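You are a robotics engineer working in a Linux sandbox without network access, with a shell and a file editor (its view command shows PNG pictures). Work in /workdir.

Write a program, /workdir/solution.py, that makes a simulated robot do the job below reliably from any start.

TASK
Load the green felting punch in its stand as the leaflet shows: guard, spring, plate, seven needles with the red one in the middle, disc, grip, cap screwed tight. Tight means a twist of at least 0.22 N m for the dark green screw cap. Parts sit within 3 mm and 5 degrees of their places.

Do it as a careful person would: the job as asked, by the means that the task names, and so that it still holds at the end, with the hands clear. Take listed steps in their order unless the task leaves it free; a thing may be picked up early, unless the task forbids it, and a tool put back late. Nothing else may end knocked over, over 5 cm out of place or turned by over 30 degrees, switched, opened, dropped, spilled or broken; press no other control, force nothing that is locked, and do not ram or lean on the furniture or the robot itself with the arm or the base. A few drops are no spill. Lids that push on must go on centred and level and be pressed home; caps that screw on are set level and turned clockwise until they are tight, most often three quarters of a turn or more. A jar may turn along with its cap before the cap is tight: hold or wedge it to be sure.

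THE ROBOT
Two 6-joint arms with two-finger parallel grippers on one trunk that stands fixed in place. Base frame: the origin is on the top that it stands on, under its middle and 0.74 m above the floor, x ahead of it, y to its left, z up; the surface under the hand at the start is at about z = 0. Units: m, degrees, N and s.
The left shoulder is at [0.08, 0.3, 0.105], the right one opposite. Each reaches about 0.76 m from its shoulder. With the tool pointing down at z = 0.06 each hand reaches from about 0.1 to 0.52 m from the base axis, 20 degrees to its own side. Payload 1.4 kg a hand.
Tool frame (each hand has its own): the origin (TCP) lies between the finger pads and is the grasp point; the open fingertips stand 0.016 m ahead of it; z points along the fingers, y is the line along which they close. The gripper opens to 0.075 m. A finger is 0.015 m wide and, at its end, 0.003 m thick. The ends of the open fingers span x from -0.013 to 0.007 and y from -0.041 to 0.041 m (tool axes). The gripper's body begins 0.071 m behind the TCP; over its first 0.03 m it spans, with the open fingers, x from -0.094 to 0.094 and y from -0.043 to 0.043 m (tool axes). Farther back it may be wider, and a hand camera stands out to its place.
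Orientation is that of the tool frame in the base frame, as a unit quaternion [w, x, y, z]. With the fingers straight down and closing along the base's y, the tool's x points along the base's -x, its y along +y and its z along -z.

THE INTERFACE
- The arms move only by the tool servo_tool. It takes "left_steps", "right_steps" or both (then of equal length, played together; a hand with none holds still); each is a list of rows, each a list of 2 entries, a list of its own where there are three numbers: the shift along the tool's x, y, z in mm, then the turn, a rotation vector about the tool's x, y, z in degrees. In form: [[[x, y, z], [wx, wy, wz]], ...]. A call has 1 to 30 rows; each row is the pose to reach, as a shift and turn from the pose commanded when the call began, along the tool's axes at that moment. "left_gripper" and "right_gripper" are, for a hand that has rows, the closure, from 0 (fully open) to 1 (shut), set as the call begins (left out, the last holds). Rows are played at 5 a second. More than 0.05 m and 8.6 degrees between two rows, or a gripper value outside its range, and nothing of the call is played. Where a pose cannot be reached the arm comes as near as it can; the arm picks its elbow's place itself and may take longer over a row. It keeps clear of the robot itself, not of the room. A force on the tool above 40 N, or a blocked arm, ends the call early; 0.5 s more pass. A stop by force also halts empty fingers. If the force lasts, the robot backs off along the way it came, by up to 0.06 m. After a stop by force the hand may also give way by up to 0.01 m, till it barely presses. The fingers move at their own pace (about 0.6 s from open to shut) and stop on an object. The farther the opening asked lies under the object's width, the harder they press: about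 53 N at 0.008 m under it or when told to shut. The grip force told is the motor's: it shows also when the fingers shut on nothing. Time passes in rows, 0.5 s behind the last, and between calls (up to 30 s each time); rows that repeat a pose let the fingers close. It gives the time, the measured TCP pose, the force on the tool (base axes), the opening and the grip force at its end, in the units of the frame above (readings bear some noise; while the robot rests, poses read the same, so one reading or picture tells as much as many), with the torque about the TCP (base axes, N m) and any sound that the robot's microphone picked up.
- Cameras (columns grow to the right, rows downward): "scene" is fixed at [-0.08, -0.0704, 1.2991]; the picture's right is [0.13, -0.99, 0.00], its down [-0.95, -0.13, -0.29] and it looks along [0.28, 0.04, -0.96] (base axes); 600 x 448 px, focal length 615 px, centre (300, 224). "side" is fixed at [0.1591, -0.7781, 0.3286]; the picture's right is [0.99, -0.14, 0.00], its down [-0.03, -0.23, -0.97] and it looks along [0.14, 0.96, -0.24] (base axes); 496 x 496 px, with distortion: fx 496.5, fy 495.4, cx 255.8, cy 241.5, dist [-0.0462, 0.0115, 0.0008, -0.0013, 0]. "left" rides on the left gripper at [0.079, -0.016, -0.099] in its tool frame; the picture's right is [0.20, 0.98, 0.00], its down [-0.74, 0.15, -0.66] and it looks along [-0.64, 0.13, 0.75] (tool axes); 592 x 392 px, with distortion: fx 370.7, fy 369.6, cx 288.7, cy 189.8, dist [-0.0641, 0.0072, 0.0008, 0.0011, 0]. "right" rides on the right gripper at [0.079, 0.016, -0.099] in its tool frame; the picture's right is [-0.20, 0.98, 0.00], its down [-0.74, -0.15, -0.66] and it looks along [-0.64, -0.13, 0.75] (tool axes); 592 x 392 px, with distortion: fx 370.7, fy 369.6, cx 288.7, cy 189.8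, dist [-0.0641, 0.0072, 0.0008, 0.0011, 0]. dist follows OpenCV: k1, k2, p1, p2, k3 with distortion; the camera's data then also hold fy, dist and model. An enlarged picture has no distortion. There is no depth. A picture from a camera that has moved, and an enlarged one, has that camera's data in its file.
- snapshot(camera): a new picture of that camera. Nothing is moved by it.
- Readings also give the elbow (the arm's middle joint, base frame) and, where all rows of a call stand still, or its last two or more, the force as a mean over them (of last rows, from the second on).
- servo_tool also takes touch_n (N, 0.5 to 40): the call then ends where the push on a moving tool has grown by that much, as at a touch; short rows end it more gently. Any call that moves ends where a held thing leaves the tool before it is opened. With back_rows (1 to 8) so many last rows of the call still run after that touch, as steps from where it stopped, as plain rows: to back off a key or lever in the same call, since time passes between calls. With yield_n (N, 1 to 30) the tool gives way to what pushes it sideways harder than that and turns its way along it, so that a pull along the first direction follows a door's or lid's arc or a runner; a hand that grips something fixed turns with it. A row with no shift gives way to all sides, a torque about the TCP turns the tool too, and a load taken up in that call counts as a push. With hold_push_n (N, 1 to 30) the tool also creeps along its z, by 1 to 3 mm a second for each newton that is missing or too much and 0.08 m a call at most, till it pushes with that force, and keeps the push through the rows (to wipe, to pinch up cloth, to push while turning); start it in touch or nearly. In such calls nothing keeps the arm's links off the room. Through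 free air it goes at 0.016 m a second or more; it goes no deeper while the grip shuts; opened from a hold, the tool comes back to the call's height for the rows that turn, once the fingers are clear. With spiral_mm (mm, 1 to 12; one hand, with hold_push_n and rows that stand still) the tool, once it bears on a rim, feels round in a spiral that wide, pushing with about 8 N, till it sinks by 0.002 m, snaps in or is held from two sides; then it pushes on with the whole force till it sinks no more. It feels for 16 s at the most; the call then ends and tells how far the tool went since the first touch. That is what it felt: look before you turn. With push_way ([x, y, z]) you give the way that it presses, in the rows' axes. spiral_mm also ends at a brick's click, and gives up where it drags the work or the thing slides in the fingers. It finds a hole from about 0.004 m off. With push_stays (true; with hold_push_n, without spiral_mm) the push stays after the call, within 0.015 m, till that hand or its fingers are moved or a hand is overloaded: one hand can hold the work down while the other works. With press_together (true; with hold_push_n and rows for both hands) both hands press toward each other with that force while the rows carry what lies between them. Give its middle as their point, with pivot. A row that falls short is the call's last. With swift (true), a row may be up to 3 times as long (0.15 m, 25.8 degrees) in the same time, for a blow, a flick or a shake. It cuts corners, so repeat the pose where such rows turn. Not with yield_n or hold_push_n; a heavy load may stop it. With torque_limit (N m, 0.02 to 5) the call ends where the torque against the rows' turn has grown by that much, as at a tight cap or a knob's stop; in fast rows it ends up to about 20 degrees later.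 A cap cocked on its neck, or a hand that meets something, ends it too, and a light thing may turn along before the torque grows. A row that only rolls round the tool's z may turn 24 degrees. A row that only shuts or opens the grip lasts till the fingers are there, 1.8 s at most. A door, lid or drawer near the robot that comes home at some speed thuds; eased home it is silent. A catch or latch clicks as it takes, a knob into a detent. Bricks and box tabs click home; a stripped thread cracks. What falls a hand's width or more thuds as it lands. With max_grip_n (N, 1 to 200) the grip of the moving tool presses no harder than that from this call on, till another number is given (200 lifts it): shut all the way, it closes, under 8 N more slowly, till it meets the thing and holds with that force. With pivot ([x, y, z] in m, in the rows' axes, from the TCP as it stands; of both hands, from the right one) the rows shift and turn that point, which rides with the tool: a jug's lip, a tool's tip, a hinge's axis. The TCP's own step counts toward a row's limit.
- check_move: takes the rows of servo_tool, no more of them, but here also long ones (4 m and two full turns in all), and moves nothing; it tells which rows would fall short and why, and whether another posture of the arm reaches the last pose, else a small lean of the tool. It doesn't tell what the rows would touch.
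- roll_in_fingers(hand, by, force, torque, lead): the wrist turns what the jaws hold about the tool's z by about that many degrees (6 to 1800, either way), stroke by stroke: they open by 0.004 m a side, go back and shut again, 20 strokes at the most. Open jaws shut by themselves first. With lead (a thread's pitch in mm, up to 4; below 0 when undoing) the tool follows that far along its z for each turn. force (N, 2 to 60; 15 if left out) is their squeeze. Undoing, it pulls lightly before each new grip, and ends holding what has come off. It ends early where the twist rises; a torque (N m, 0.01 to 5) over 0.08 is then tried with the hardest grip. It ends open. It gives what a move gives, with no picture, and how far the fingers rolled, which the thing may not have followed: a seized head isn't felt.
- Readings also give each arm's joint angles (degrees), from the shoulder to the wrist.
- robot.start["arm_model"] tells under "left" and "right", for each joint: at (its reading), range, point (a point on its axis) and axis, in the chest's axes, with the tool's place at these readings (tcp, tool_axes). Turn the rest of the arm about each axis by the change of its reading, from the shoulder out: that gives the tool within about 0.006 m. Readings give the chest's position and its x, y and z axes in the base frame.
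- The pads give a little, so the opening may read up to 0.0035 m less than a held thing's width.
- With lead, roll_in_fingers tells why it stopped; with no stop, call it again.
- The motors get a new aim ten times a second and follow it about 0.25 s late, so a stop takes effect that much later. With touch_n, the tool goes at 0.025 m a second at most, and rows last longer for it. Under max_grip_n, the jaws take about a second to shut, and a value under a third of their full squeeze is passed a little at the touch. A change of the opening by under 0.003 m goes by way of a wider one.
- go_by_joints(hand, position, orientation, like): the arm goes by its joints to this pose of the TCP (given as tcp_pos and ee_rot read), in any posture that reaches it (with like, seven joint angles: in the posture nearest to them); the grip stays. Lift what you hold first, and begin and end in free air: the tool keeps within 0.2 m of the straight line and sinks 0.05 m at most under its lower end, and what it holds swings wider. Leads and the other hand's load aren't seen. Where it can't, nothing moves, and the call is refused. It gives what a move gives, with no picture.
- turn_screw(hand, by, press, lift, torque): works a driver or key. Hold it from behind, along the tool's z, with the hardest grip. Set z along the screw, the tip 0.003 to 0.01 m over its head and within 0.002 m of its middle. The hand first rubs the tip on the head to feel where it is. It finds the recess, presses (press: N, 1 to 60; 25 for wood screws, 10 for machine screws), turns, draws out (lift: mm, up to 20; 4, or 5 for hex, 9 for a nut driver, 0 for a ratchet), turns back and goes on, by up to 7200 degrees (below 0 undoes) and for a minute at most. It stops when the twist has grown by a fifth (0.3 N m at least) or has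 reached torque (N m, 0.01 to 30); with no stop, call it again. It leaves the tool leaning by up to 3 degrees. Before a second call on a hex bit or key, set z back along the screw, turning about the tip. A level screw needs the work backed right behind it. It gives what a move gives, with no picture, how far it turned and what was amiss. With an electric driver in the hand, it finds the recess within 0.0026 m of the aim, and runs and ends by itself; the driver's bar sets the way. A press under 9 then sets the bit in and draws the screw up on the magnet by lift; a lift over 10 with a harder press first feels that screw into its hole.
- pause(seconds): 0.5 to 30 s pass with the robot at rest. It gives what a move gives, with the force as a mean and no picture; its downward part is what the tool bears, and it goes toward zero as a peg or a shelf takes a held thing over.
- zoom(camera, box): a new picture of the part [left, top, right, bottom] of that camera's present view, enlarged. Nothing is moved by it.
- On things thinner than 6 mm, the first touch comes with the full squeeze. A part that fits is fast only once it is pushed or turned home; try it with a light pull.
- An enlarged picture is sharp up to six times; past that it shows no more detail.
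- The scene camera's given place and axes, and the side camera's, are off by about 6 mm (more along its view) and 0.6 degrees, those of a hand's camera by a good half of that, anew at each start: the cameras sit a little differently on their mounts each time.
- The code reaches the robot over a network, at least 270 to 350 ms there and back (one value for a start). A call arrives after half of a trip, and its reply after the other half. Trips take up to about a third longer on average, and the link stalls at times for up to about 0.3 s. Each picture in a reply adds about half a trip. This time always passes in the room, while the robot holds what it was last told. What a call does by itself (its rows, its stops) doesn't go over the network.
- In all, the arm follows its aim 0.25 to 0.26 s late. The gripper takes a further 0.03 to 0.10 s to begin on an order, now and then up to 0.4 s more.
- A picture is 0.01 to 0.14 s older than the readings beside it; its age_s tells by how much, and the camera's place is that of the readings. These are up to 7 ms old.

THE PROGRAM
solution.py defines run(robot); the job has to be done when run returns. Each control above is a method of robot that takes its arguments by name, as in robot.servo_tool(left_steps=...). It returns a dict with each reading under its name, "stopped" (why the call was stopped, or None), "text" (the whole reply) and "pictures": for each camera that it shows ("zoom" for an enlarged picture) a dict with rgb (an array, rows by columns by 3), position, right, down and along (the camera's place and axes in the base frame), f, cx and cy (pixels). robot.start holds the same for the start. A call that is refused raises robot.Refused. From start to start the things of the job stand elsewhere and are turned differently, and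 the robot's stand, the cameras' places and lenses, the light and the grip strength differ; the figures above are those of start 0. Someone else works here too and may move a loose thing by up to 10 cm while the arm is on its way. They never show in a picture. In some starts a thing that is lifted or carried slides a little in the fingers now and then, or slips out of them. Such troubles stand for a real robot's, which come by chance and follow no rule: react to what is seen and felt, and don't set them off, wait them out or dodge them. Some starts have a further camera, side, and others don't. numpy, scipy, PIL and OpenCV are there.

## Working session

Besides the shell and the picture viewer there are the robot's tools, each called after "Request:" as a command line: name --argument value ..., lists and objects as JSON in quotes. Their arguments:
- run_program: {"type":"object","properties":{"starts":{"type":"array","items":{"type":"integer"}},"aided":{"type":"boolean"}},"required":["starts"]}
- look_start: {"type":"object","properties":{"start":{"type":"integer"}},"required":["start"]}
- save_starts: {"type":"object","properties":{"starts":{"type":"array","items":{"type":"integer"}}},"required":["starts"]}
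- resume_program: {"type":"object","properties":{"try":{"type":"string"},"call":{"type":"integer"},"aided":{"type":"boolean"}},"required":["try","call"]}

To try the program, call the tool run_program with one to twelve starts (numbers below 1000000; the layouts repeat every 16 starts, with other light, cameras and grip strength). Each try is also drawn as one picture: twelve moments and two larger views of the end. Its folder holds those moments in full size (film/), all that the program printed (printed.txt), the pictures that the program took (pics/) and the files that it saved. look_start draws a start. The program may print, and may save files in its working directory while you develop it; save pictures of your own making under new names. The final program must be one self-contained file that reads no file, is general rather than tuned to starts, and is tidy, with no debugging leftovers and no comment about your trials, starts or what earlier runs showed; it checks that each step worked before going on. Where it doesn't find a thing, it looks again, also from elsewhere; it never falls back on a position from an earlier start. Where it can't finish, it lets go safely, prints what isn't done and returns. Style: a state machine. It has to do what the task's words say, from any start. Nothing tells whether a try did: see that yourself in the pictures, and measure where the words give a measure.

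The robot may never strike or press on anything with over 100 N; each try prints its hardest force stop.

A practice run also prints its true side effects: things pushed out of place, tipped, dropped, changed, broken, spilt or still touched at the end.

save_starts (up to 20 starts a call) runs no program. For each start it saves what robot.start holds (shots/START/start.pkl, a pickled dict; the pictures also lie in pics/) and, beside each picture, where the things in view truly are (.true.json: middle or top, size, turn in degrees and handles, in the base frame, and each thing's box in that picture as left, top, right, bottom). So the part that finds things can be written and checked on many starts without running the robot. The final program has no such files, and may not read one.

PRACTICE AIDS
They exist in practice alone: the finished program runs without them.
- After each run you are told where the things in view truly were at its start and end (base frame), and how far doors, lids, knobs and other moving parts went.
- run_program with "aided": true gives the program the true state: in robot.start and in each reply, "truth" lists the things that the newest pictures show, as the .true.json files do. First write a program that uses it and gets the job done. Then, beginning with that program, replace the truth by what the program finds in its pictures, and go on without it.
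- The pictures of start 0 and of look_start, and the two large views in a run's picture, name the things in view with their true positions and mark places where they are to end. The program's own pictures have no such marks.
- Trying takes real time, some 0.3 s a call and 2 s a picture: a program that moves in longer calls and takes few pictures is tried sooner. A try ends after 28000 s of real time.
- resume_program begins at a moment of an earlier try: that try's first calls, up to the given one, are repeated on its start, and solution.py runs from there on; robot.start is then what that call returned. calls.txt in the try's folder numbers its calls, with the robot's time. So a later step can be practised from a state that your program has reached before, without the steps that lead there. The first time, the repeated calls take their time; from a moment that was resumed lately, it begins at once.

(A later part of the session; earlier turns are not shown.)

```bash
cd /workdir && ls && wc -l src/*.py && cat src/job.py
```

```text
O.pkl
P.pkl
PL.pkl
Q2.pkl
S.pkl
SC.pkl
__pycache__
a1.py
a10.py
a11.py
a12.py
a13.py
a14.py
a15.py
a16.py
a17.py
a18.py
a19.py
a2.py
a3.py
a4.py
a5.py
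a6.py
a7.py
a8.py
a9.py
an_ch.py
an_disc.py
an_off.py
an_pl.py
an_pulse.py
an_pulse2.py
an_q.py
an_q2.py
an_reach.py
an_reg.py
an_scan.py
an_scan2.py
an_scan3.py
dims.py
disc_rows.pkl
ed.py
exp
fake.py
lib.py
mk.sh
mkpl.py
mont.py
n.sh
old
pics
runs
s1.py
s2.py
s3.py
s4.py
s5.py
s6.py
s7.py
s8.py
s9.py
scan.pkl
shots
solution.py
src
start0
t1.py
t10.py
t11.py
t2.py
t3.py
t4.py
t5.py
t6.py
t7.py
t8.py
t9.py
tm.py
tr.sh
v
   368 src/arm.py
    64 src/dev.py
   775 src/job.py
   156 src/kin.py
   134 src/scene.py
   101 src/shapes.py
   367 src/vis.py
  1965 total


@dataclass(frozen=True)
class Part:
    """A part of the punch. Heights are those of its foot above the table."""

    name: str
    shape: object
    width: float    # between the jaws
    bite: float     # how far the fingertips reach below its top
    stages: tuple   # heights on its way in, each with how well it has to be centred there, if it is in sight
    seat: float     # where it rests when it is home
    period: float = 0    # the turn after which it looks the same again, if it is not simply round
    hole: int = 0      # its place among the plate's holes
    inside: bool = False    # whether it is held by spreading the fingers in it

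    def loose(self, play):
        """The opening at which the jaws stand off it by so much in all."""
        return max(self.width - play, 0) if self.inside else self.width + play

    def fills(self, opening):
        """Whether jaws that press with this opening hold it."""
        low, high = (-6, SPREAD - 0.7) if self.inside else (-4, 2)
        return max(self.width + low, 0.35) < opening < self.width + high

    @property
    def mouth(self):
        return self.stages[0][0]


NEEDLE_STAGES = ((104, 0.9), (91, 1.2), (70, 1.5))
PARTS = {part.name: part for part in (
    Part("guard", GUARD, 14.5, 7.0, ((96, 1.0), (62, 0.6), (48, None)), 20, inside=True),
    Part("spring", SPRING, 32.6, 8.0, ((96, 0.8), (78, 0.9)), 55, period=360),
    Part("plate", PLATE, 39.2, 10.0, ((96, 0.6), (80.5, 1.0)), 80, period=60),
    Part("red needle", NEEDLE, 2.0, 12.0, NEEDLE_STAGES, 23),
    *(Part(f"needle {hole}", NEEDLE, 2.0, 12.0, NEEDLE_STAGES, 23, hole=hole) for hole in range(1, 7)),
    Part("disc", DISC, 32.8, 8.0, ((108.5, 0.45), (102.5, 0.6)), 102),
    Part("grip", GRIP, 50.4, 13.0, ((120, 1.0), (96, 0.5), (84, 1.0), (61, 1.2)), 60),
    Part("cap", CAP, 49.0, 24.0, ((121, 1.2), (108, 0.8), (96, 0.7), (89, 1.0)), 89, period=22.5))}
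FINGERTIP = np.array([[5.0, 0.0, 16.7], [-5.8, 0.0, 16.1]])
SLANTS = [(lean, 0) for lean in range(5, 46, 5)]
AWKWARD_SLANTS = list(itertools.product(range(-40, 0, 5), range(-12, 13, 6)))
CRUISE = 58.0
CAP_BITE = 24.0
PITCH = 3.0
TRIAL_LIFT = 24.0
NEEDLE_LIFT = 88.0
SPREAD = 5.0
SQUEEZE = 25.0
TIGHT = 0.48
CAP_HOME = 80.0
FREE_TURN = 960.0
RETRIES = 5


def grasp_pose(top, bite, heading, lean, roll=0):
    """The tool pose whose fingertips reach by bite below the top of an upright part, centred on its axis."""
    axes = hand_axes(heading, lean)
    patch = FINGERTIP.mean(0) - np.array([0.17, 0, 0.47]) * bite
    T = pose(axes, np.r_[(top - axes @ patch)[:2], top[2] - bite - (FINGERTIP @ axes[2]).min()])
    return moved(T, np.r_[0, 0, 0, np.cross(axes[:, 1], UP) * np.radians(roll)], top - UP * bite) if roll else T


def drawn_up(T, height):
    """A tool pose lifted by a height in the plane of its jaws."""
    way = UP - T[:3, 1] * T[2, 1]
    return shifted(T, way / way[2] * height)


def balls_round(shape, T):
    count = int(shape.high / max(2 * shape.radius, 10)) + 1
    centres = line((0, 0, 0), (0, 0, shape.high), count)[0]
    return np.c_[apply(T, centres), np.full(count, np.hypot(shape.radius, shape.high / count / 2))]


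class Job:
    """The state machine. Each state is a method that returns the name of the next."""

    def __init__(self, robot):
        self.rig = Rig(robot)
        self.state = "prepare"
        self.places = {}
        self.fitted = {}
        self.bare = self.needles = None
        self.tried = collections.defaultdict(list)
        self.arm = self.held = self.turn = self.caught = self.stroke = None
        self.troubles = collections.Counter()
        self.offered = self.released = False
        self.turned = 0.0
        self.tight = False

    @property
    def part(self):
        return next((part for part in PARTS.values() if part.name not in self.fitted), None)

    @property
    def source(self):
        """The thing on the table that is needed next."""
        if "barrel" not in self.places:
            return "barrel"
        return "rack" if self.part.shape is NEEDLE else self.part.name

    @property
    def hopeless(self):
        return self.troubles[self.part] > RETRIES

    def blocks(self, without=None):
        """The obstacles on the table."""
        mast = upright(np.mean([arm.errors[6:9] for arm in self.rig.arms], 0) * [1, 1, 0])
        blocks = [Block(mast, (0, 0), 48, 45), Block(mast, (0, 0), 38, 115),
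                  Block(shifted(mast, [-70, 0, 0]), (65, 0), 26, 900)]
        if without is None:
            blocks.append(Block(np.eye(4), (2000, 2000), 0, CRUISE - 20))
        for name, T in self.places.items():
            if name == "barrel":
                blocks += [Block(T, (41, 61), 0, 12), Block(T, (37, 44), 0, 56)]
                blocks += [Block(T, (0, 0), 26, self.stack().high)] if without != name else []
            elif name == "rack":
                blocks += [Block(T, (26, 112), 0, 8), Block(T, (16, 110), 0, 46)]
                blocks += [Block(T, (2, 90), 3, 88)] if without != name else []
            elif name == "leaflet":
                blocks.append(Block(T @ pose(rot([0, 0.42, 0]), [0, 0, 0]) @ upright([30, 0, 0]), (30, 212), 0, 300))
            elif name != without:
                blocks.append(Block(T, (0, 0), PARTS[name].shape.radius, PARTS[name].shape.high))
        return blocks

    def stack(self):
        """What shows of the stand and the punch, in the barrel's frame."""
        shown = {"plate": PLATE, "disc": DISC, "grip": GRIP, "cap": PLAIN_CAP}
        parts = [(shown[name], T) for name, T in self.fitted.items() if name in shown]
        return Group([(STAND, np.eye(4)), (BARREL, np.eye(4)), *parts])

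    def screens(self, without):
        """The shapes that may hide a thing from a camera, with their poses."""
        shapes = {"barrel": self.stack(), "rack": RACK, "cap": CAP, "plate": PLATE}
        return [*((Jaws(arm.opening), arm.tool()) for arm in self.rig.arms),
                *((shapes[name], T) for name, T in self.places.items() if name in shapes and name != without)]

    def park(self):
        for arm in self.rig.arms:
            self.rig.travel(arm, arm.rest, self.blocks())

    def prepare(self):
        """Place each hand's camera on its hand by the sight of the open fingers."""
        for arm in self.rig.arms:
            view = self.rig.look(arm, arm.tool()[:3, 3], 40)
            view.T = arm.told_mount
            T, support = find(view, Jaws(arm.opening), np.eye(4), tilt=0.35, spin=0.35, span=12, depths=range(-9, 10, 3))
            note("mount", arm.side, T[:3, 3], support); show("mount", [view], [(Jaws(arm.opening), T)])  #dev
            arm.mount = inv(T) @ arm.told_mount
            self.rig.travel(arm, arm.rest, [Block(np.eye(4), (2000, 2000), 0, 90)])
        return "survey"

    def vacant(self, point):
        """Whether nothing that is known stands at a point of the table."""
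        balls = np.array([[*point, 0.0]])
        behind = "leaflet" in self.places and oblong(*apply(inv(self.places["leaflet"]), point)[:2] - [300, 0], (300, 260))
        return (not behind and all(block.clearance(balls) > 8 for block in self.blocks("table"))
                and all(np.linalg.norm(point[:2] - arm.kin.base) > 60 for arm in self.rig.arms))

    def spot(self, overview, tiles, close_up):
        """Note the places of the things not yet placed that one camera's views show."""
        for name in ("leaflet", "barrel", "rack", "grip", "cap", "plate", "disc", "guard", "spring"):
            if name in self.places or name in self.fitted:
                continue
            if name == "leaflet":
                T = find_leaflet(overview)
            elif name == "rack":
                T = find_rack(overview)
                T = T if T is None else find_standing(close_up(T, 130), (RACK, RACK_FOOT), T, range(-6, 7, 2))
            else:
                T = find_round(name, tiles, self.vacant)
            if name == "barrel" and T is not None:
                T = find_standing(close_up(T, 90), (STAND, STAND_FOOT, BARREL), T, range(-90, 90, 5))
            if T is not None:
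                self.places[name] = T

    def survey(self):
        """Find the things on the table with the scene camera, the arms out of its way."""
        self.park()
        zoom = functools.partial(self.rig.zoom, "scene", camera_pose(self.rig.lenses["scene"]))
        self.places = {name: T for name, T in self.places.items() if name == "barrel"}
        self.needles = None
        tiles = [zoom([x, y, 0], 165) for x in (60, 330) for y in (-220, 30, 280)]
        overview = zoom([250, 30, 0], 450)
        self.spot(overview, tiles, lambda T, radius: zoom(apply(T, UP * 40), radius))
        self.bare = bare_spots(overview)
        return "calibrate" if "barrel" in self.places else "search"

    def search(self):
        """Look over the table with the hands' cameras for what the scene camera has not shown."""
        rig, wanted = self.rig, self.source
        blocks = [*self.blocks(), Block(np.eye(4), (2000, 2000), 0, 100)]
        for x, y in itertools.product((20, 180, 340), (-240, -80, 80, 240)):
            arm, target = rig.arms[y < 0], np.array([x, y, 0.0])
            with contextlib.suppress(Trouble):
                other = rig.other(arm)
                rig.travel(arm, rig.vantage(arm, [target], lambda b, e, d: abs(e - 68) / 10 + abs(d - 340) / 40,
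                                            blocks, rig.bulk(other, other.rest), extent=60), blocks)
                rig.grip(arm, 75)
                view = rig.look(arm, target, 1000)
                self.spot(view, [view], lambda T, radius: view)
                show("search", [view])  #dev
            if wanted in self.places:
                return "calibrate"
        raise Trouble(f"the {wanted} is nowhere to be seen")

    def calibrate(self):
        """Learn each arm's errors by looking at the barrel from several sides."""
        rig, barrel = self.rig, self.places["barrel"]
        target = apply(barrel, [0, 0, 78])
        for arm in (arm for arm in rig.arms if len(arm.sightings) < 4):
            radial = bearing(target[:2] - arm.kin.base)
            for swerve, slope, far in ((0, 44, 250), (0, 52, 170), (-35, 36, 190), (0, 28, 240), (35, 40, 180)):
                first = not arm.sightings
                q = rig.vantage(arm, [target], lambda b, e, d: abs(b - radial - swerve) / 20 + abs(e - slope) / 10 + abs(d - far) / 40,
                                self.blocks(), rig.bulk(rig.other(arm)), berth=30 if first else 18)
                rig.travel(arm, q, self.blocks())
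                view = rig.look(arm, target, 85 if first else 45)
                T, support = find(view, BARREL, barrel, spin=10, span=60 if first else 20, tilts=(-6, 0, 6) if first else (0,),
                                  spins=(-7, 0, 7) if first else (0,), depths=range(-24, 25, 8) if first else range(-8, 9, 4))
                note("calibrate", arm.side, q, apply(T, [0, 0, 78]) - target, np.degrees(rotvec(T[:3, :3])), support); show("cal", [view], [(BARREL, T)])  #dev
                if support > 0.5:
                    arm.learn(T, barrel, 85, spin=1.0)
            note("errors", arm.side, arm.errors, arm.misfit(arm.errors)[10:].reshape(-1, 6).std(0))  #dev
            if len(arm.sightings) < 4:
                raise Trouble(f"the {arm.side} camera does not find the barrel")
            rig.travel(arm, arm.rest, self.blocks())
        return "choose"

    def choose(self):
        if self.part is None:
            return "tighten"
        if self.source not in self.places:
            return "search"
        if self.part.shape is not NEEDLE:
            return "pick"
        return "read_rack" if self.needles is None else "draw"

    def plan_place(self, arm, part, held):
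        """The room that a hand has at best with a held part over the barrel, and the part's turn that gives it."""
        rig, barrel = self.rig, self.places["barrel"]
        other, options = rig.other(arm), []
        bulk, blocks = rig.bulk(other, other.rest), self.blocks("barrel")
        straight = bearing(barrel[:2, 3] - arm.kin.base) - bearing(held[1, :2]) + 90 - bearing(barrel[:2, 0])
        turns = straight + np.sign(arm.kin.base[1]) * np.array([0, -15, 15, -30, 30, -45, 45])
        if part.shape is PLATE:
            turns = turns + wrap(30 - turns, 60)
        for rank, turn in enumerate(turns):
            postures = [arm.solve(barrel @ upright(self.aside(part) + UP * height, turn) @ inv(held))
                        for height in (part.mouth + 20, part.stages[-1][0])]
            room = min(15, *(min(rig.room(arm, q, blocks, part.loose(10), bulk), arm.kin.margin(q)) for q in postures))
            options.append((room - 0.5 * rank, turn))
            if room >= 15:
                break
        return max(options)

    def plan_grasp(self, part, top, lift, blocks, across):
        """The arm and the way (heading, lean, roll) to take a part: one that can also fit it, if there is any."""
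        rig, options, best = self.rig, [], (np.inf,)
        for arm, heading, slant in itertools.product(rig.arms, range(-180, 180, 10), SLANTS + AWKWARD_SLANTS):
            reach, (lean, roll) = top[:2] - arm.kin.base, slant
            cost = abs(lean - 20) / 5 if slant in SLANTS else np.inf if part.shape is NEEDLE else 14 + abs(roll) / 4
            cost += abs(wrap(heading - bearing(reach))) / 30 + max(np.linalg.norm(reach) - 330, 0) / 60
            cost += 0 if across is None else max(abs(wrap(heading - across, 180)) - 35, 0) / 10
            cost += sum(3 for side, (h, n, r) in self.tried[part.name]
                        if side == arm.side and abs(wrap(h - heading)) <= 20 and abs(n - lean) <= 5 and r == roll)
            options.append((cost, arm, (heading, *slant)))
        for cost, arm, way in sorted(options, key=lambda option: option[0]):
            if cost >= best[0]:
                break
            T, other = grasp_pose(top, part.bite, *way), rig.other(arm)
            postures = [arm.solve(drawn_up(T, height)) for height in (0, lift)]
            margin = min(map(arm.kin.margin, postures))
            if margin < 4:
                continue
            room = min(rig.room(arm, q, blocks, part.loose(12), rig.bulk(other, other.rest)) for q in postures)
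< truncated lines 368-603 >
...d(view.T, shift)
            views.append(view)
        return views

    def measure(self):
        """See where the held part is. Returns its pose."""
        arm, part, shape = self.arm, self.part, self.part.shape
        if not self.holding():
            raise Trouble(f"the {part.name} has slipped out of the hand")
        guess = arm.tool() @ self.held
        top = apply(guess, [0, 0, shape.high - (part.bite if shape is NEEDLE else 0)])[2]
        views = self.barrel_views(70, top, [(shape, guess)])
        guess = arm.tool() @ self.held
        others = [(self.stack(), self.places["barrel"]), (Jaws(arm.opening if part.inside else part.width), arm.tool())]
        if shape is NEEDLE:
            T, support = find_needle(views, guess, max(2, 106 - guess[2, 3]), shape.high - part.bite - 1)
        else:
            found, pinch = [], apply(guess, UP * (shape.high - part.bite / 2))
            for swing in np.radians([0, -6, 6, -12, 12, -18, 18]):
                trial = moved(guess, np.r_[0, 0, 0, arm.tool()[:3, 1] * swing], pinch)
                found.append(find_in_pair(views, shape, trial, others, tilt=3, spin=0.01 + part.period, span=8, keep=2))
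                if np.mean(found[-1][1]) > 0.62:
                    break
            T, support = max(found, key=lambda item: sum(item[1]))
        note("measure", part.name, "foot", (T - self.goal(0))[:3, 3], "tilt", np.degrees(T[:2, 2]), "change", (T - guess)[:3, 3], np.array(support), arm.opening, true_place(part, self)); show("measure " + part.name, views, [(shape, T), others[0]], others)  #dev
        if min(support) < 0.25:
            raise Trouble(f"the {part.name} is not seen in the hand")
        self.held = inv(arm.tool()) @ T
        if not part.period:
            self.held = self.held @ upright([0, 0, 0], -bearing((inv(guess) @ T)[:2, 0]))
        return T

    def centre(self, height, within):
        """Centre the held part over its place, its foot at about a height. Returns the true height."""
        arm, part = self.arm, self.part
        outside = height == part.mouth
        point = UP * min(part.mouth - height, part.shape.high) * (part.shape in (GUARD, SPRING, NEEDLE))
        turned = np.array([1.3, 1.3, 1.2 if part.shape is PLATE else 12.0])
        for attempt in range(6):
            if attempt or outside:
                self.rig.trim(arm, self.goal(height) @ inv(self.held), apply(self.held, point), 0.8 * within, turned)
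            T = self.measure()
            if T[2, 3] > height + 5 and not outside:
                raise Trouble(f"the {part.name} does not go in")
            slack = 1 + 0.25 * max(attempt - 1, 0)
            askew = apart(T, self.goal(0))[1] if part.shape is PLATE else tilt_of(T)
            if np.linalg.norm((apply(T, point) - self.goal(0)[:3, 3])[:2]) < within * slack and askew < 2 * slack:
                return T[2, 3]
            height = height if outside else T[2, 3]
        raise Trouble(f"the {part.name} does not come to the middle")

    def insert(self):
        """Lower the part into its place stage by stage, centring it at each, and let it go."""
        rig, arm, part = self.rig, self.arm, self.part
        self.offered = True
        self.measure()
        rig.line(arm, self.goal(part.mouth + 0.5) @ inv(self.held), pace=3)
        now = part.mouth
        for height, within in part.stages:
            if height < part.mouth:
                rig.line(arm, raised(arm.tool(), height - now), pace=max(2.0, (now - height) / 8), free=False)
                note("lowered", (arm.tool() @ self.held - self.goal(0))[:3, 3], arm.force)  #dev
            now = self.centre(height, within) if within else (arm.tool() @ self.held)[2, 3]
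            if now > height + 5:
                raise Trouble(f"the {part.name} does not go in")
        self.released = True
        self.let_go(max(self.stack().high, now + part.shape.high, part.seat + part.shape.high) + 12)
        return "check"

    def find_released(self, views):
        """The pose of a round part that was let go, home or caught on its way there; None if it does not show."""
        part, screens, found = self.part, self.screens(self.part.name), []
        spins = {SPRING: np.arange(0, 360, 15), CAP: np.arange(0, 22.5, 2.8), PLATE: np.arange(-20, 21, 4)}.get(part.shape, [0])
        snags = np.arange(part.mouth - 4, max(part.seat + 3, 84 - part.shape.high), -2)
        for height in (*snags, part.seat):
            tilts = [np.zeros(3)] if height == part.seat else [np.zeros(3), *circle(0.09, 0, 6)[0]]
            trials = [moved(self.goal(height) @ upright([0, 0, 0], spin), np.r_[0, 0, 0, tilt],
                            self.goal(height + part.shape.high)[:3, 3]) for tilt in tilts for spin in spins]
            T, support = fit(views, part.shape, best_match(views, part.shape, trials, screens), screens,
                             shift=1, tilt=2, spin=0.01 + part.period)
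            found.append((sum(support) / max(np.count_nonzero(support), 1) + 0.2 * (height == part.seat), T))
        note("  hypotheses", np.array([s for s, _ in found]))  #dev
        support, T = max(found, key=lambda item: item[0])
        return T if support > 0.53 else None

    def find_released_needle(self, views):
        """The pose of a needle that was let go, by the paint on its head; None if it does not show."""
        seat, rim = self.goal(self.part.seat), apply(self.places["barrel"], circle(18.6, 105)[0])

        def paint(points):
            return np.array([warmth(view.sample(view.project(apply(seat, points))))
                             - np.median(warmth(view.sample(view.project(rim)))) for view in views])

        lifts = np.arange(3, 52)
        lifts = lifts[paint(np.outer(NEEDLE.high + lifts, UP)).min(0) > 0.2]
        note("  paint", paint(HEAD).max(1), lifts)  #dev
        if len(lifts) > 7:
            return raised(seat, lifts.max())
        return seat if paint(HEAD).max(1).mean() > 0.13 else None

    def check(self):
        """See that the part sits in its place. The guard does when it has dropped out of sight."""
        rig, arm, part, barrel = self.rig, self.arm, self.part, self.places["barrel"]
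        seat, target = self.goal(part.seat), apply(barrel, UP * 95)
        radial = bearing(target[:2] - arm.kin.base)
        for swerve in (0, -25, 25):
            if swerve:
                q = rig.vantage(arm, [target], lambda b, e, d: abs(b - radial - swerve) / 20 + abs(e - 65) / 6 + d / 80,
                                self.blocks(), rig.bulk(rig.other(arm)))
                rig.travel(arm, q, self.blocks())
            views = self.barrel_views(65, max(part.seat + part.shape.high, 110), [(part.shape, seat)])
            T = self.find_released_needle(views) if part.shape is NEEDLE else self.find_released(views)
            T = seat if T is None and part.shape is GUARD and self.released else T
            show("placed " + part.name, views, [(part.shape, seat if T is None else T)], [(BARREL, barrel)])  #dev
            if T is not None:
                break
        self.offered = self.released = False
        if T is None:
            raise Trouble(f"the {part.name} is not in the punch")
        note("placed", part.name, (T - self.goal(0))[:3, 3], tilt_of(T), apart(T, seat)[1], true_place(part, self))  #dev
        if T[2, 3] > part.seat + 2.2 or (apart(T, seat)[1] if part.shape is PLATE else tilt_of(T)) > 4:
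            self.caught, self.offered = T, True
            return "retake"
        self.fitted[part.name] = upright((inv(barrel) @ seat)[:3, 3], bearing((inv(barrel) @ T)[:2, 0]))
        return "choose"

    def retake(self):
        """Lift a part that has not gone home off the punch again."""
        part, axes = self.part, self.arm.tool()[:3, :3]
        self.troubles[part] += 1
        if self.hopeless:
            return "clear"
        self.rig.grip(self.arm, part.loose(12))
        way = bearing(axes[:2, 1]) - 90, 180 - tilt_of(axes)
        self.take(part, self.caught, way, part.mouth + 17 - self.caught[2, 3])
        return "carry"

    def plan_strokes(self, top):
        """The arm, lean and headings of the best clockwise stroke round the cap."""
        rig, options, blocks = self.rig, [], self.blocks("barrel")
        for arm, lean in itertools.product(rig.arms, range(0, 31, 5)):
            other, stroke = rig.other(arm), []
            bulk, radial = rig.bulk(other, other.rest), bearing(top[:2] - arm.kin.base)
            for heading in radial + np.arange(90, -91, -10):
                postures = [arm.solve(grasp_pose(top, bite, heading, lean)) for bite in (CAP_BITE + 5, -18)]
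                free = min(rig.room(arm, q, blocks, 65, bulk) for q in postures) > 15
                stroke = [*stroke[-10:], heading] if free else []
                if stroke:
                    options.append((len(stroke) - lean / 10 - abs(np.mean(stroke) - radial) / 100, arm, lean, stroke))
        return max(options, key=lambda option: option[0])[1:]

    def round_cap(self, heading, bite=CAP_BITE):
        """The tool pose round the cap for a heading."""
        top = apply(self.places["barrel"] @ self.fitted["cap"], UP * CAP.high)
        return grasp_pose(top, bite, heading, self.stroke[0])

    def see_cap(self):
        """Measure how far down the cap has got. Returns its pose."""
        barrel = self.places["barrel"]
        views = self.barrel_views(60, 135)
        others = [(GRIP, barrel @ upright(UP * PARTS["grip"].seat)), (Jaws(self.arm.opening), self.arm.tool())]
        T, support = find_in_pair(views, CAP, barrel @ self.fitted["cap"], others, tilt=3, spin=22.5, span=4, keep=2,
                                  spins=np.arange(0, 22.5, 2.8))
        note("cap", (T - barrel)[:3, 3], tilt_of(T), wrap(bearing(T[:2, 0]), 22.5), np.array(support), true_place(PARTS["cap"], self), [(t["yaw"], t["tilt"]) for t in DEV["last"].get("truth", []) if t["name"] in (NAMES["cap"], NAMES["barrel"])]); show("cap", views, [(CAP, T)], others)  #dev
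        if min(support) < 0.25:
            raise Trouble("the cap is not seen on the barrel")
        self.fitted["cap"] = upright(UP * T[2, 3], bearing((inv(barrel) @ T)[:2, 0]))
        return T

    def tighten(self):
        """Bring an open hand round the cap, and the other hand's camera beside it."""
        rig = self.rig
        top = apply(self.places["barrel"] @ self.fitted["cap"], UP * CAP.high)
        self.arm, *self.stroke = self.plan_strokes(top)
        arm, other, headings = self.arm, rig.other(self.arm), self.stroke[1]
        note("strokes", arm.side, self.stroke[0], headings[0], headings[-1])  #dev
        postures = [arm.solve(self.round_cap(heading, bite)) for bite in (-15, CAP_BITE) for heading in headings]
        bulk = np.vstack([rig.bulk(arm, q) for q in postures])
        watch = rig.vantage(other, [top - UP * 35], lambda b, e, d: abs(e - 22) / 10 + d / 80, self.blocks(), bulk)
        rig.travel(other, watch, self.blocks())
        rig.grip(arm, 65)
        rig.travel(arm, postures[0], self.blocks())
        rig.travel(other, watch, self.blocks())
        self.see_cap()
        rig.line(arm, self.round_cap(headings[0]), pace=5)
        return "screw"

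    def screw(self):
        """Turn the cap clockwise by one stroke, near the end of its thread bit by bit until the twist is enough."""
        rig, arm, (_, (first, *_, last)) = self.rig, self.arm, self.stroke
        rig.take_hold(arm)
        rig.trim(arm, self.round_cap(first), np.zeros(3), within=0.8)
        rig.grip(arm, 0, force=SQUEEZE + 5)
        if not PARTS["cap"].fills(arm.opening):
            raise Trouble("the jaws have not got hold of the cap")
        heading, twist = first, 0.0
        while heading > last and twist < TIGHT:
            free_turn = min(FREE_TURN - self.turned, (self.fitted["cap"][2, 3] - CAP_HOME) * 360 / PITCH + heading - first)
            turn = min(max(free_turn, 5), heading - last)
            headings = np.linspace(heading, heading - turn, int(turn / 4) + 2)[1:]
            heading, self.turned = heading - turn, self.turned + turn
            if stopped := rig.follow(arm, [arm.solve(self.round_cap(h, CAP_BITE + 1 + (first - h) * PITCH / 360))
                                           for h in headings], free=False):
                raise Trouble(f"the {arm.side} arm was stopped: {stopped}")
            twist = arm.moment[2]
            note(" turned", self.turned, heading - bearing(arm.tool()[:2, 1]) + 90, "F", arm.force, "M", arm.moment, arm.opening)  #dev
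        self.fitted["cap"] = self.fitted["cap"] @ upright(UP * (heading - first) * PITCH / 360, heading - first)
        rig.grip(arm, 65)
        if twist >= TIGHT or self.turned > FREE_TURN + 720:
            self.tight = twist >= TIGHT
            return "prove"
        rig.follow(arm, [arm.solve(self.round_cap(h)) for h in np.linspace(heading, first, 16)])
        self.see_cap()
        return "screw"

    def prove(self):
        """See that the cap has become tight at the end of its thread, and not by catching on the way."""
        self.rig.line(self.arm, raised(self.arm.tool(), CAP_BITE + 15))
        if self.see_cap()[2, 3] > CAP_HOME + 2.5:
            self.tight = False
            raise Trouble("the cap has not come down")
        return "clear"

    def holding(self):
        return self.arm is not None and len(self.arm.load) > 0 and self.part.fills(self.arm.opening)

    def recover(self):
        """Lift the hand clear after a trouble; go on with what it still holds, or else look afresh."""
        rig, arm = self.rig, self.arm
        if arm is not None:
            if not self.holding():
                arm.load = arm.load[:0]
                rig.grip(arm, (self.part or PARTS["cap"]).loose(12))
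            with contextlib.suppress(Trouble):
                for _ in range(12):
                    if min(block.clearance(arm.hand(arm.tool())) for block in self.blocks()) < 8:
                        rig.line(arm, raised(arm.tool(), 15), pace=4)
        if self.holding():
            stuck = self.troubles[self.part] % 2 == 0 and self.part.shape is not NEEDLE
            return "set_down" if stuck or self.hopeless else "carry"
        if self.hopeless or self.tight:
            return "clear"
        return "check" if self.offered else "survey"

    def clear(self):
        self.park()


def run(robot):
    job = Job(robot)
    job = resumed(job, robot)  #dev
    while job.state:
        if checkpoint(job): break  #dev
        try:
            job.state = getattr(job, job.state)()
        except (Trouble, robot.Refused) as trouble:
            note("TROUBLE", job.state, trouble)  #dev
            job.troubles[job.part] += 1
            job.state = "recover" if job.troubles[job.part] < RETRIES + 4 else None
    left = [name for name in PARTS if name not in job.fitted] + ["tightening the cap"] * (not job.tight)
    if left:
        print("Not done:", ", ".join(left))
```

```bash
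cd /workdir && sed -n 250,500p src/job.py
```

```text
        for rank, turn in enumerate(turns):
            postures = [arm.solve(barrel @ upright(self.aside(part) + UP * height, turn) @ inv(held))
                        for height in (part.mouth + 20, part.stages[-1][0])]
            room = min(15, *(min(rig.room(arm, q, blocks, part.loose(10), bulk), arm.kin.margin(q)) for q in postures))
            options.append((room - 0.5 * rank, turn))
            if room >= 15:
                break
        return max(options)

    def plan_grasp(self, part, top, lift, blocks, across):
        """The arm and the way (heading, lean, roll) to take a part: one that can also fit it, if there is any."""
        rig, options, best = self.rig, [], (np.inf,)
        for arm, heading, slant in itertools.product(rig.arms, range(-180, 180, 10), SLANTS + AWKWARD_SLANTS):
            reach, (lean, roll) = top[:2] - arm.kin.base, slant
            cost = abs(lean - 20) / 5 if slant in SLANTS else np.inf if part.shape is NEEDLE else 14 + abs(roll) / 4
            cost += abs(wrap(heading - bearing(reach))) / 30 + max(np.linalg.norm(reach) - 330, 0) / 60
            cost += 0 if across is None else max(abs(wrap(heading - across, 180)) - 35, 0) / 10
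            cost += sum(3 for side, (h, n, r) in self.tried[part.name]
                        if side == arm.side and abs(wrap(h - heading)) <= 20 and abs(n - lean) <= 5 and r == roll)
            options.append((cost, arm, (heading, *slant)))
        for cost, arm, way in sorted(options, key=lambda option: option[0]):
            if cost >= best[0]:
                break
            T, other = grasp_pose(top, part.bite, *way), rig.other(arm)
            postures = [arm.solve(drawn_up(T, height)) for height in (0, lift)]
            margin = min(map(arm.kin.margin, postures))
            if margin < 4:
                continue
            room = min(rig.room(arm, q, blocks, part.loose(12), rig.bulk(other, other.rest)) for q in postures)
            sight = np.linspace([*(drawn_up(T, CRUISE - 10) @ arm.mount)[:3, 3], 0], [*top, 8], 12)
            cost += 0.1 * max(10 - room, 0) ** 2 + 0.02 * max(12 - margin, 0) ** 2
            cost += 2 * any(block.clearance(sight) < 0 for block in blocks)
            if room > 0 and cost < best[0] and way[1:] in SLANTS:
                room = self.plan_place(arm, part, inv(T) @ upright(top - UP * part.shape.high))[0] - 3
                cost += 0.03 * max(12 - room, 0) ** 2
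            if room > 0 and cost < best[0]:
                best = cost, arm, way
        if len(best) == 1:
            raise Trouble(f"no hand can take the {part.name}")
        note("grasp plan", part.name, best[0], best[1].side, best[2])  #dev
        return best[1:]

    def approach(self, part, top, lift, blocks, across=None):
        """Bring an open hand over a part, in another way if one was tried before. Returns the way to take it."""
        rig = self.rig
        for _ in range(8):
            arm, way = self.plan_grasp(part, top, lift, blocks, across)
            self.tried[part.name].append((arm.side, way))
            grasp, other = grasp_pose(top, part.bite, *way), rig.other(arm)
            hover = drawn_up(grasp, part.bite + max(20, CRUISE - top[2]))
            postures = [arm.solve(T) for T in (hover, drawn_up(grasp, -3), drawn_up(grasp, lift))]
            if min(gap(rig.bulk(arm, q)[:-len(LIMBS) + 1], rig.bulk(other)) for q in postures) < 55:
                rig.travel(other, other.rest, self.blocks())
            rig.grip(arm, part.loose(12))
            self.arm = arm
            if rig.try_travel(arm, postures[0], self.blocks()) and rig.allowed(arm, postures):
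                return way
        raise Trouble(f"the robot is in its own way at the {part.name}")

    def take(self, part, T, way, lift):
        """Close the hand on a part that stands at T, and lift it."""
        rig, arm, shape = self.rig, self.arm, part.shape
        grasp = grasp_pose(apply(T, [0, 0, shape.high]), part.bite, *way)
        over = drawn_up(grasp, part.bite + 5)
        rig.line(arm, over, pace=6)
        rig.trim(arm, over, FINGERTIP[0], within=1.5)
        rig.line(arm, drawn_up(arm.tool(), (grasp - arm.tool())[2, 3]), pace=3, free=False)
        if (arm.tool() - grasp)[2, 3] > 4:
            raise Trouble(f"the fingers do not get down to the {part.name}")
        rig.trim(arm, grasp, FINGERTIP[0], within=0.7 if shape is NEEDLE else 1.0, turned=(2.5, 2.5, 9))
        note("at grasp", (inv(grasp) @ arm.tool())[:3, 3], np.degrees(rotvec((inv(grasp) @ arm.tool())[:3, :3])))  #dev
        self.held = inv(arm.tool()) @ T
        self.held[1, 3] -= apply(self.held, UP * shape.high)[1]
        rig.grip(arm, part.width + SPREAD if part.inside else 0, force=SQUEEZE)
        note("gripped", arm.opening)  #dev
        if not part.fills(arm.opening):
            raise Trouble(f"the jaws have not got hold of the {part.name}")
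        arm.load = balls_round(shape, self.held)
        self.places.pop(part.name, None)
        rig.line(arm, drawn_up(arm.tool(), lift), pace=4 if shape is NEEDLE else 10)

    def pick(self):
        """Take a loose part from the table."""
        rig, part = self.rig, self.part
        shape, known = part.shape, self.places[part.name]
        way = self.approach(part, apply(known, [0, 0, shape.high]), CRUISE, self.blocks(part.name))
        arm, screens = self.arm, self.screens(part.name)
        view = rig.look(arm, apply(known, [0, 0, shape.high / 2]), 45)
        spins = np.arange(12) * part.period / 12 if part.period else (0,)
        T, support = find(view, shape, known, screens, tilt=0.5, spin=0.01 + part.period, span=20, spins=spins, keep=5)
        note("seen", part.name, (T - known)[:3, 3], tilt_of(T), support); show("see " + part.name, [view], [(shape, T)], screens)  #dev
        if support < 0.42:
            raise Trouble(f"the {part.name} is not where it was")
        if support > 0.55 and shape is not SPRING:
            in_hand = inv(arm.tool()) @ T
            arm.learn(T, pose(levelled(T), known[:3, 3]), shape.high, doubt=3.0)
            T = arm.tool() @ in_hand
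            foot = T[:3, 3]
        else:
            foot = standing(view, T, shape.high)[:3, 3]
        self.take(part, pose(levelled(T), foot), way, CRUISE)
        return "carry" if way[1:] in SLANTS else "set_down"

    def set_down(self):
        """Stand the held part on a free spot, from where it can be taken in a better way."""
        rig, arm, part, blocks, options = self.rig, self.arm, self.part, self.blocks("table"), []
        for (x, y), swerve in itertools.product(self.bare, (0, -25, 25)):
            reach = [x, y] - arm.kin.base
            if 170 < np.linalg.norm(reach) < 330 and x > 60 and abs(y) < 300:
                T = upright([x, y, 2], bearing(reach) + swerve + 90 - bearing(self.held[1, :2])) @ inv(self.held)
                space = min(block.clearance(np.array([[x, y, 0, part.shape.radius]])) for block in blocks)
                if space > 20 and arm.kin.margin(arm.solve(raised(T, CRUISE))) > 5:
                    room = rig.room(arm, arm.solve(T), blocks, part.loose(12))
                    options.append((min(room, space / 2, 20) - abs(swerve) / 30, T, [x, y, 0]))
        if not options:
            raise Trouble(f"there is no free spot for the {part.name}")
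        _, T, spot = max(options, key=lambda option: option[0])
        self.offered = False
        note("set down", spot)  #dev
        rig.travel(arm, arm.solve(raised(T, CRUISE)), self.blocks())
        rig.line(arm, T, pace=5, free=False)
        self.let_go(CRUISE + part.shape.high)
        if part.shape is NEEDLE:
            return "clear"
        self.places[part.name] = upright(spot)
        self.tried.pop(part.name)
        return "clear" if self.hopeless else "pick"

    def let_go(self, height):
        """Free the part from the jaws and lift the fingertips to a height."""
        rig, arm = self.rig, self.arm
        rig.grip(arm, self.part.loose(8))
        arm.load = arm.load[:0]
        rig.line(arm, drawn_up(arm.tool(), height - apply(arm.tool(), FINGERTIP)[:, 2].min()), pace=8)

    def rack_view(self, arm, point, radius, slots):
        """A view of the rack, and the rack's pose in it."""
        view = self.rig.look(arm, point, radius)
        shape = Group([(RACK, np.eye(4)), *((NEEDLE, upright(SLOTS[k])) for k in slots)])
        T, support = find(view, shape, self.places["rack"], self.screens("rack"), tilt=0.02, spin=3, span=12,
                          depths=(-5, 0, 5), spins=(-2, 0, 2))
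        note("rack", arm.side, (T - self.places["rack"])[:3, 3], apart(T, self.places["rack"])[1], tilt_of(T), support); show("rack", [view], [(shape, T)], self.screens("rack"))  #dev
        if support < 0.4:
            raise Trouble("the rack is not where it was")
        return view, T

    def read_rack(self):
        """See which slots of the rack hold a needle, and which of these is red."""
        rig, rack = self.rig, self.places["rack"]
        target, across = apply(rack, [0, 0, 65]), bearing(rack[:2, 0])
        arm = min(rig.arms, key=lambda arm: np.linalg.norm(target[:2] - arm.kin.base))
        other = rig.other(arm)
        rig.travel(other, other.rest, self.blocks())
        rig.grip(arm, 14)
        q = rig.vantage(arm, apply(rack, SLOTS + UP * NEEDLE.high),
                        lambda b, e, d: abs(wrap(b - across, 180)) / 20 + abs(e - 40) / 10 + abs(d - 215) / 40,
                        self.blocks(), rig.bulk(other), extent=12)
        rig.travel(arm, q, self.blocks())
        view, T = self.rack_view(arm, target, 90, range(len(SLOTS)))
        self.places["rack"], self.needles = upright(T[:3, 3] * [1, 1, 0], bearing(T[:2, 0])), {}
        for k, slot in enumerate(SLOTS):
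            needle, (support,) = find_needle([view], T @ upright(slot), 40, 75, span=3, swing=5)
            red, green, _ = np.median(needle_colours(view, needle, np.arange(PAINT + 2, 75)), 0)
            note(" slot", k, support, red, green, _, apply(inv(T) @ needle, [0, 0, 70]) - slot)  #dev
            if support > 0.3:
                self.needles[k] = green < 0.55 * red
        return "draw"

    def draw(self):
        """Take a needle in the rack, draw it half out, and see that the rack stays down."""
        part, rack = self.part, self.places["rack"]
        slots = [k for k, red in self.needles.items() if red == (part.hole == 0)]
        if not slots:
            raise Trouble(f"the rack does not hold the {part.name}")
        slot = slots[0]
        top = apply(rack, SLOTS[slot] + UP * NEEDLE.high)
        way = self.approach(part, top, NEEDLE_LIFT, self.blocks("rack"), bearing(rack[:2, 0]))
        arm = self.arm
        view, rack = self.rack_view(arm, top - UP * 35, 55, self.needles)
        T, (support,) = find_needle([view], rack @ upright(SLOTS[slot]), 40, 75, span=3, swing=5)
        note("needle", slot, apply(inv(rack) @ T, [0, 0, 70]) - SLOTS[slot], tilt_of(T), support); show("see needle", [view], [(NEEDLE, T)], [(RACK, rack)])  #dev
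        if support < 0.3:
            raise Trouble(f"the {part.name} is not in its slot")
        del self.needles[slot]
        self.take(part, upright(apply(T, [0, 0, 45]) - UP * 45), way, TRIAL_LIFT)
        with contextlib.suppress(Trouble):
            after = self.rack_view(arm, top - UP * 40, 55, self.needles)[1]
            note("after lift", apply(after, SLOTS[slot]) - apply(rack, SLOTS[slot]), arm.opening)  #dev
            if np.linalg.norm(apply(after, SLOTS[slot]) - apply(rack, SLOTS[slot])) < 9:
                return "draw_out"
        self.rig.line(arm, raised(arm.tool(), -TRIAL_LIFT), pace=3, free=False)
        self.let_go(top[2] + 15)
        raise Trouble("the rack has come up with the needle")

    def draw_out(self):
        """Lift a needle that slides freely in its slot clear of the rack."""
        self.rig.line(self.arm, raised(self.arm.tool(), NEEDLE_LIFT - TRIAL_LIFT), pace=6)
        return "carry"

    def aside(self, part):
        """How far a part's place lies off the barrel's axis."""
        return apply(self.fitted["plate"], HOLES[part.hole]) * [1, 1, 0] if part.hole else np.zeros(3)

    def goal(self, height):
        """The pose of the present part at a height over its place."""
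        return self.places["barrel"] @ upright(self.aside(self.part) + UP * height, self.turn)

    def watch(self, target, postures):
        """The posture in which the other hand's camera sees a target from the side, clear of the working arm."""
        rig, arm = self.rig, self.arm
        other, bulk = rig.other(arm), np.vstack([rig.bulk(arm, q) for q in postures])
        own = bearing(target - (arm.tool(postures[0]) @ arm.mount)[:3, 3])
        if other.opening < 70:
            rig.grip(other, 75)
        sight = target - (other.tool() @ other.mount)[:3, 3]
        if (abs(wrap(bearing(sight) - own, 180)) > 55 and np.linalg.norm(sight) < 240
                and rig.sees(other, other.q, target, 28, bulk) and rig.room(other, other.q, (), other=bulk) > 5):
            return other.q + other.slack
        return rig.vantage(other, [target], lambda b, e, d: abs(abs(wrap(b - own)) - 90) / 20 + abs(e - 30) / 12 + d / 80,
                           self.blocks(), bulk, extent=38)

    def carry(self):
        """Bring the part over its place, and the other hand's camera beside it."""
        rig, arm, part = self.rig, self.arm, self.part
        load, arm.load = arm.load, arm.load[:0]
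        room, self.turn = self.plan_place(arm, part, self.held)
        arm.load = load
        note("place room", room)  #dev
        if not self.holding():
            raise Trouble(f"the {part.name} has slipped out of the hand")
        if room < -8 and part.shape is not NEEDLE:
            self.troubles[part] += 1
            return "set_down"
        if room < -8:
            raise Trouble(f"the {part.name} cannot be held over the barrel")
        postures = [arm.solve(self.goal(height) @ inv(self.held)) for height in (part.mouth + 17, part.stages[-1][0])]
        other, watch = rig.other(arm), self.watch(self.goal(part.mouth + part.shape.high / 5)[:3, 3], postures)
        if rig.room(other, watch, ()) < 12:
            if rig.room(arm, postures[0], ()) < 5:
                rig.travel(other, other.rest, self.blocks())
            rig.travel(arm, postures[0], self.blocks())
        rig.travel(other, watch, self.blocks())
        rig.travel(arm, postures[0], self.blocks())
        rig.travel(other, watch, self.blocks())
        return "insert"

    def barrel_views(self, low, high, others=()):
        """Both hands' views of the punch between two heights; the arms' errors are set right by it."""
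        barrel, stack, views = self.places["barrel"], self.stack(), []
        others = [*others, *((Jaws(each.opening), each.tool()) for each in self.rig.arms)]
        for arm in (self.arm, self.rig.other(self.arm)):
```

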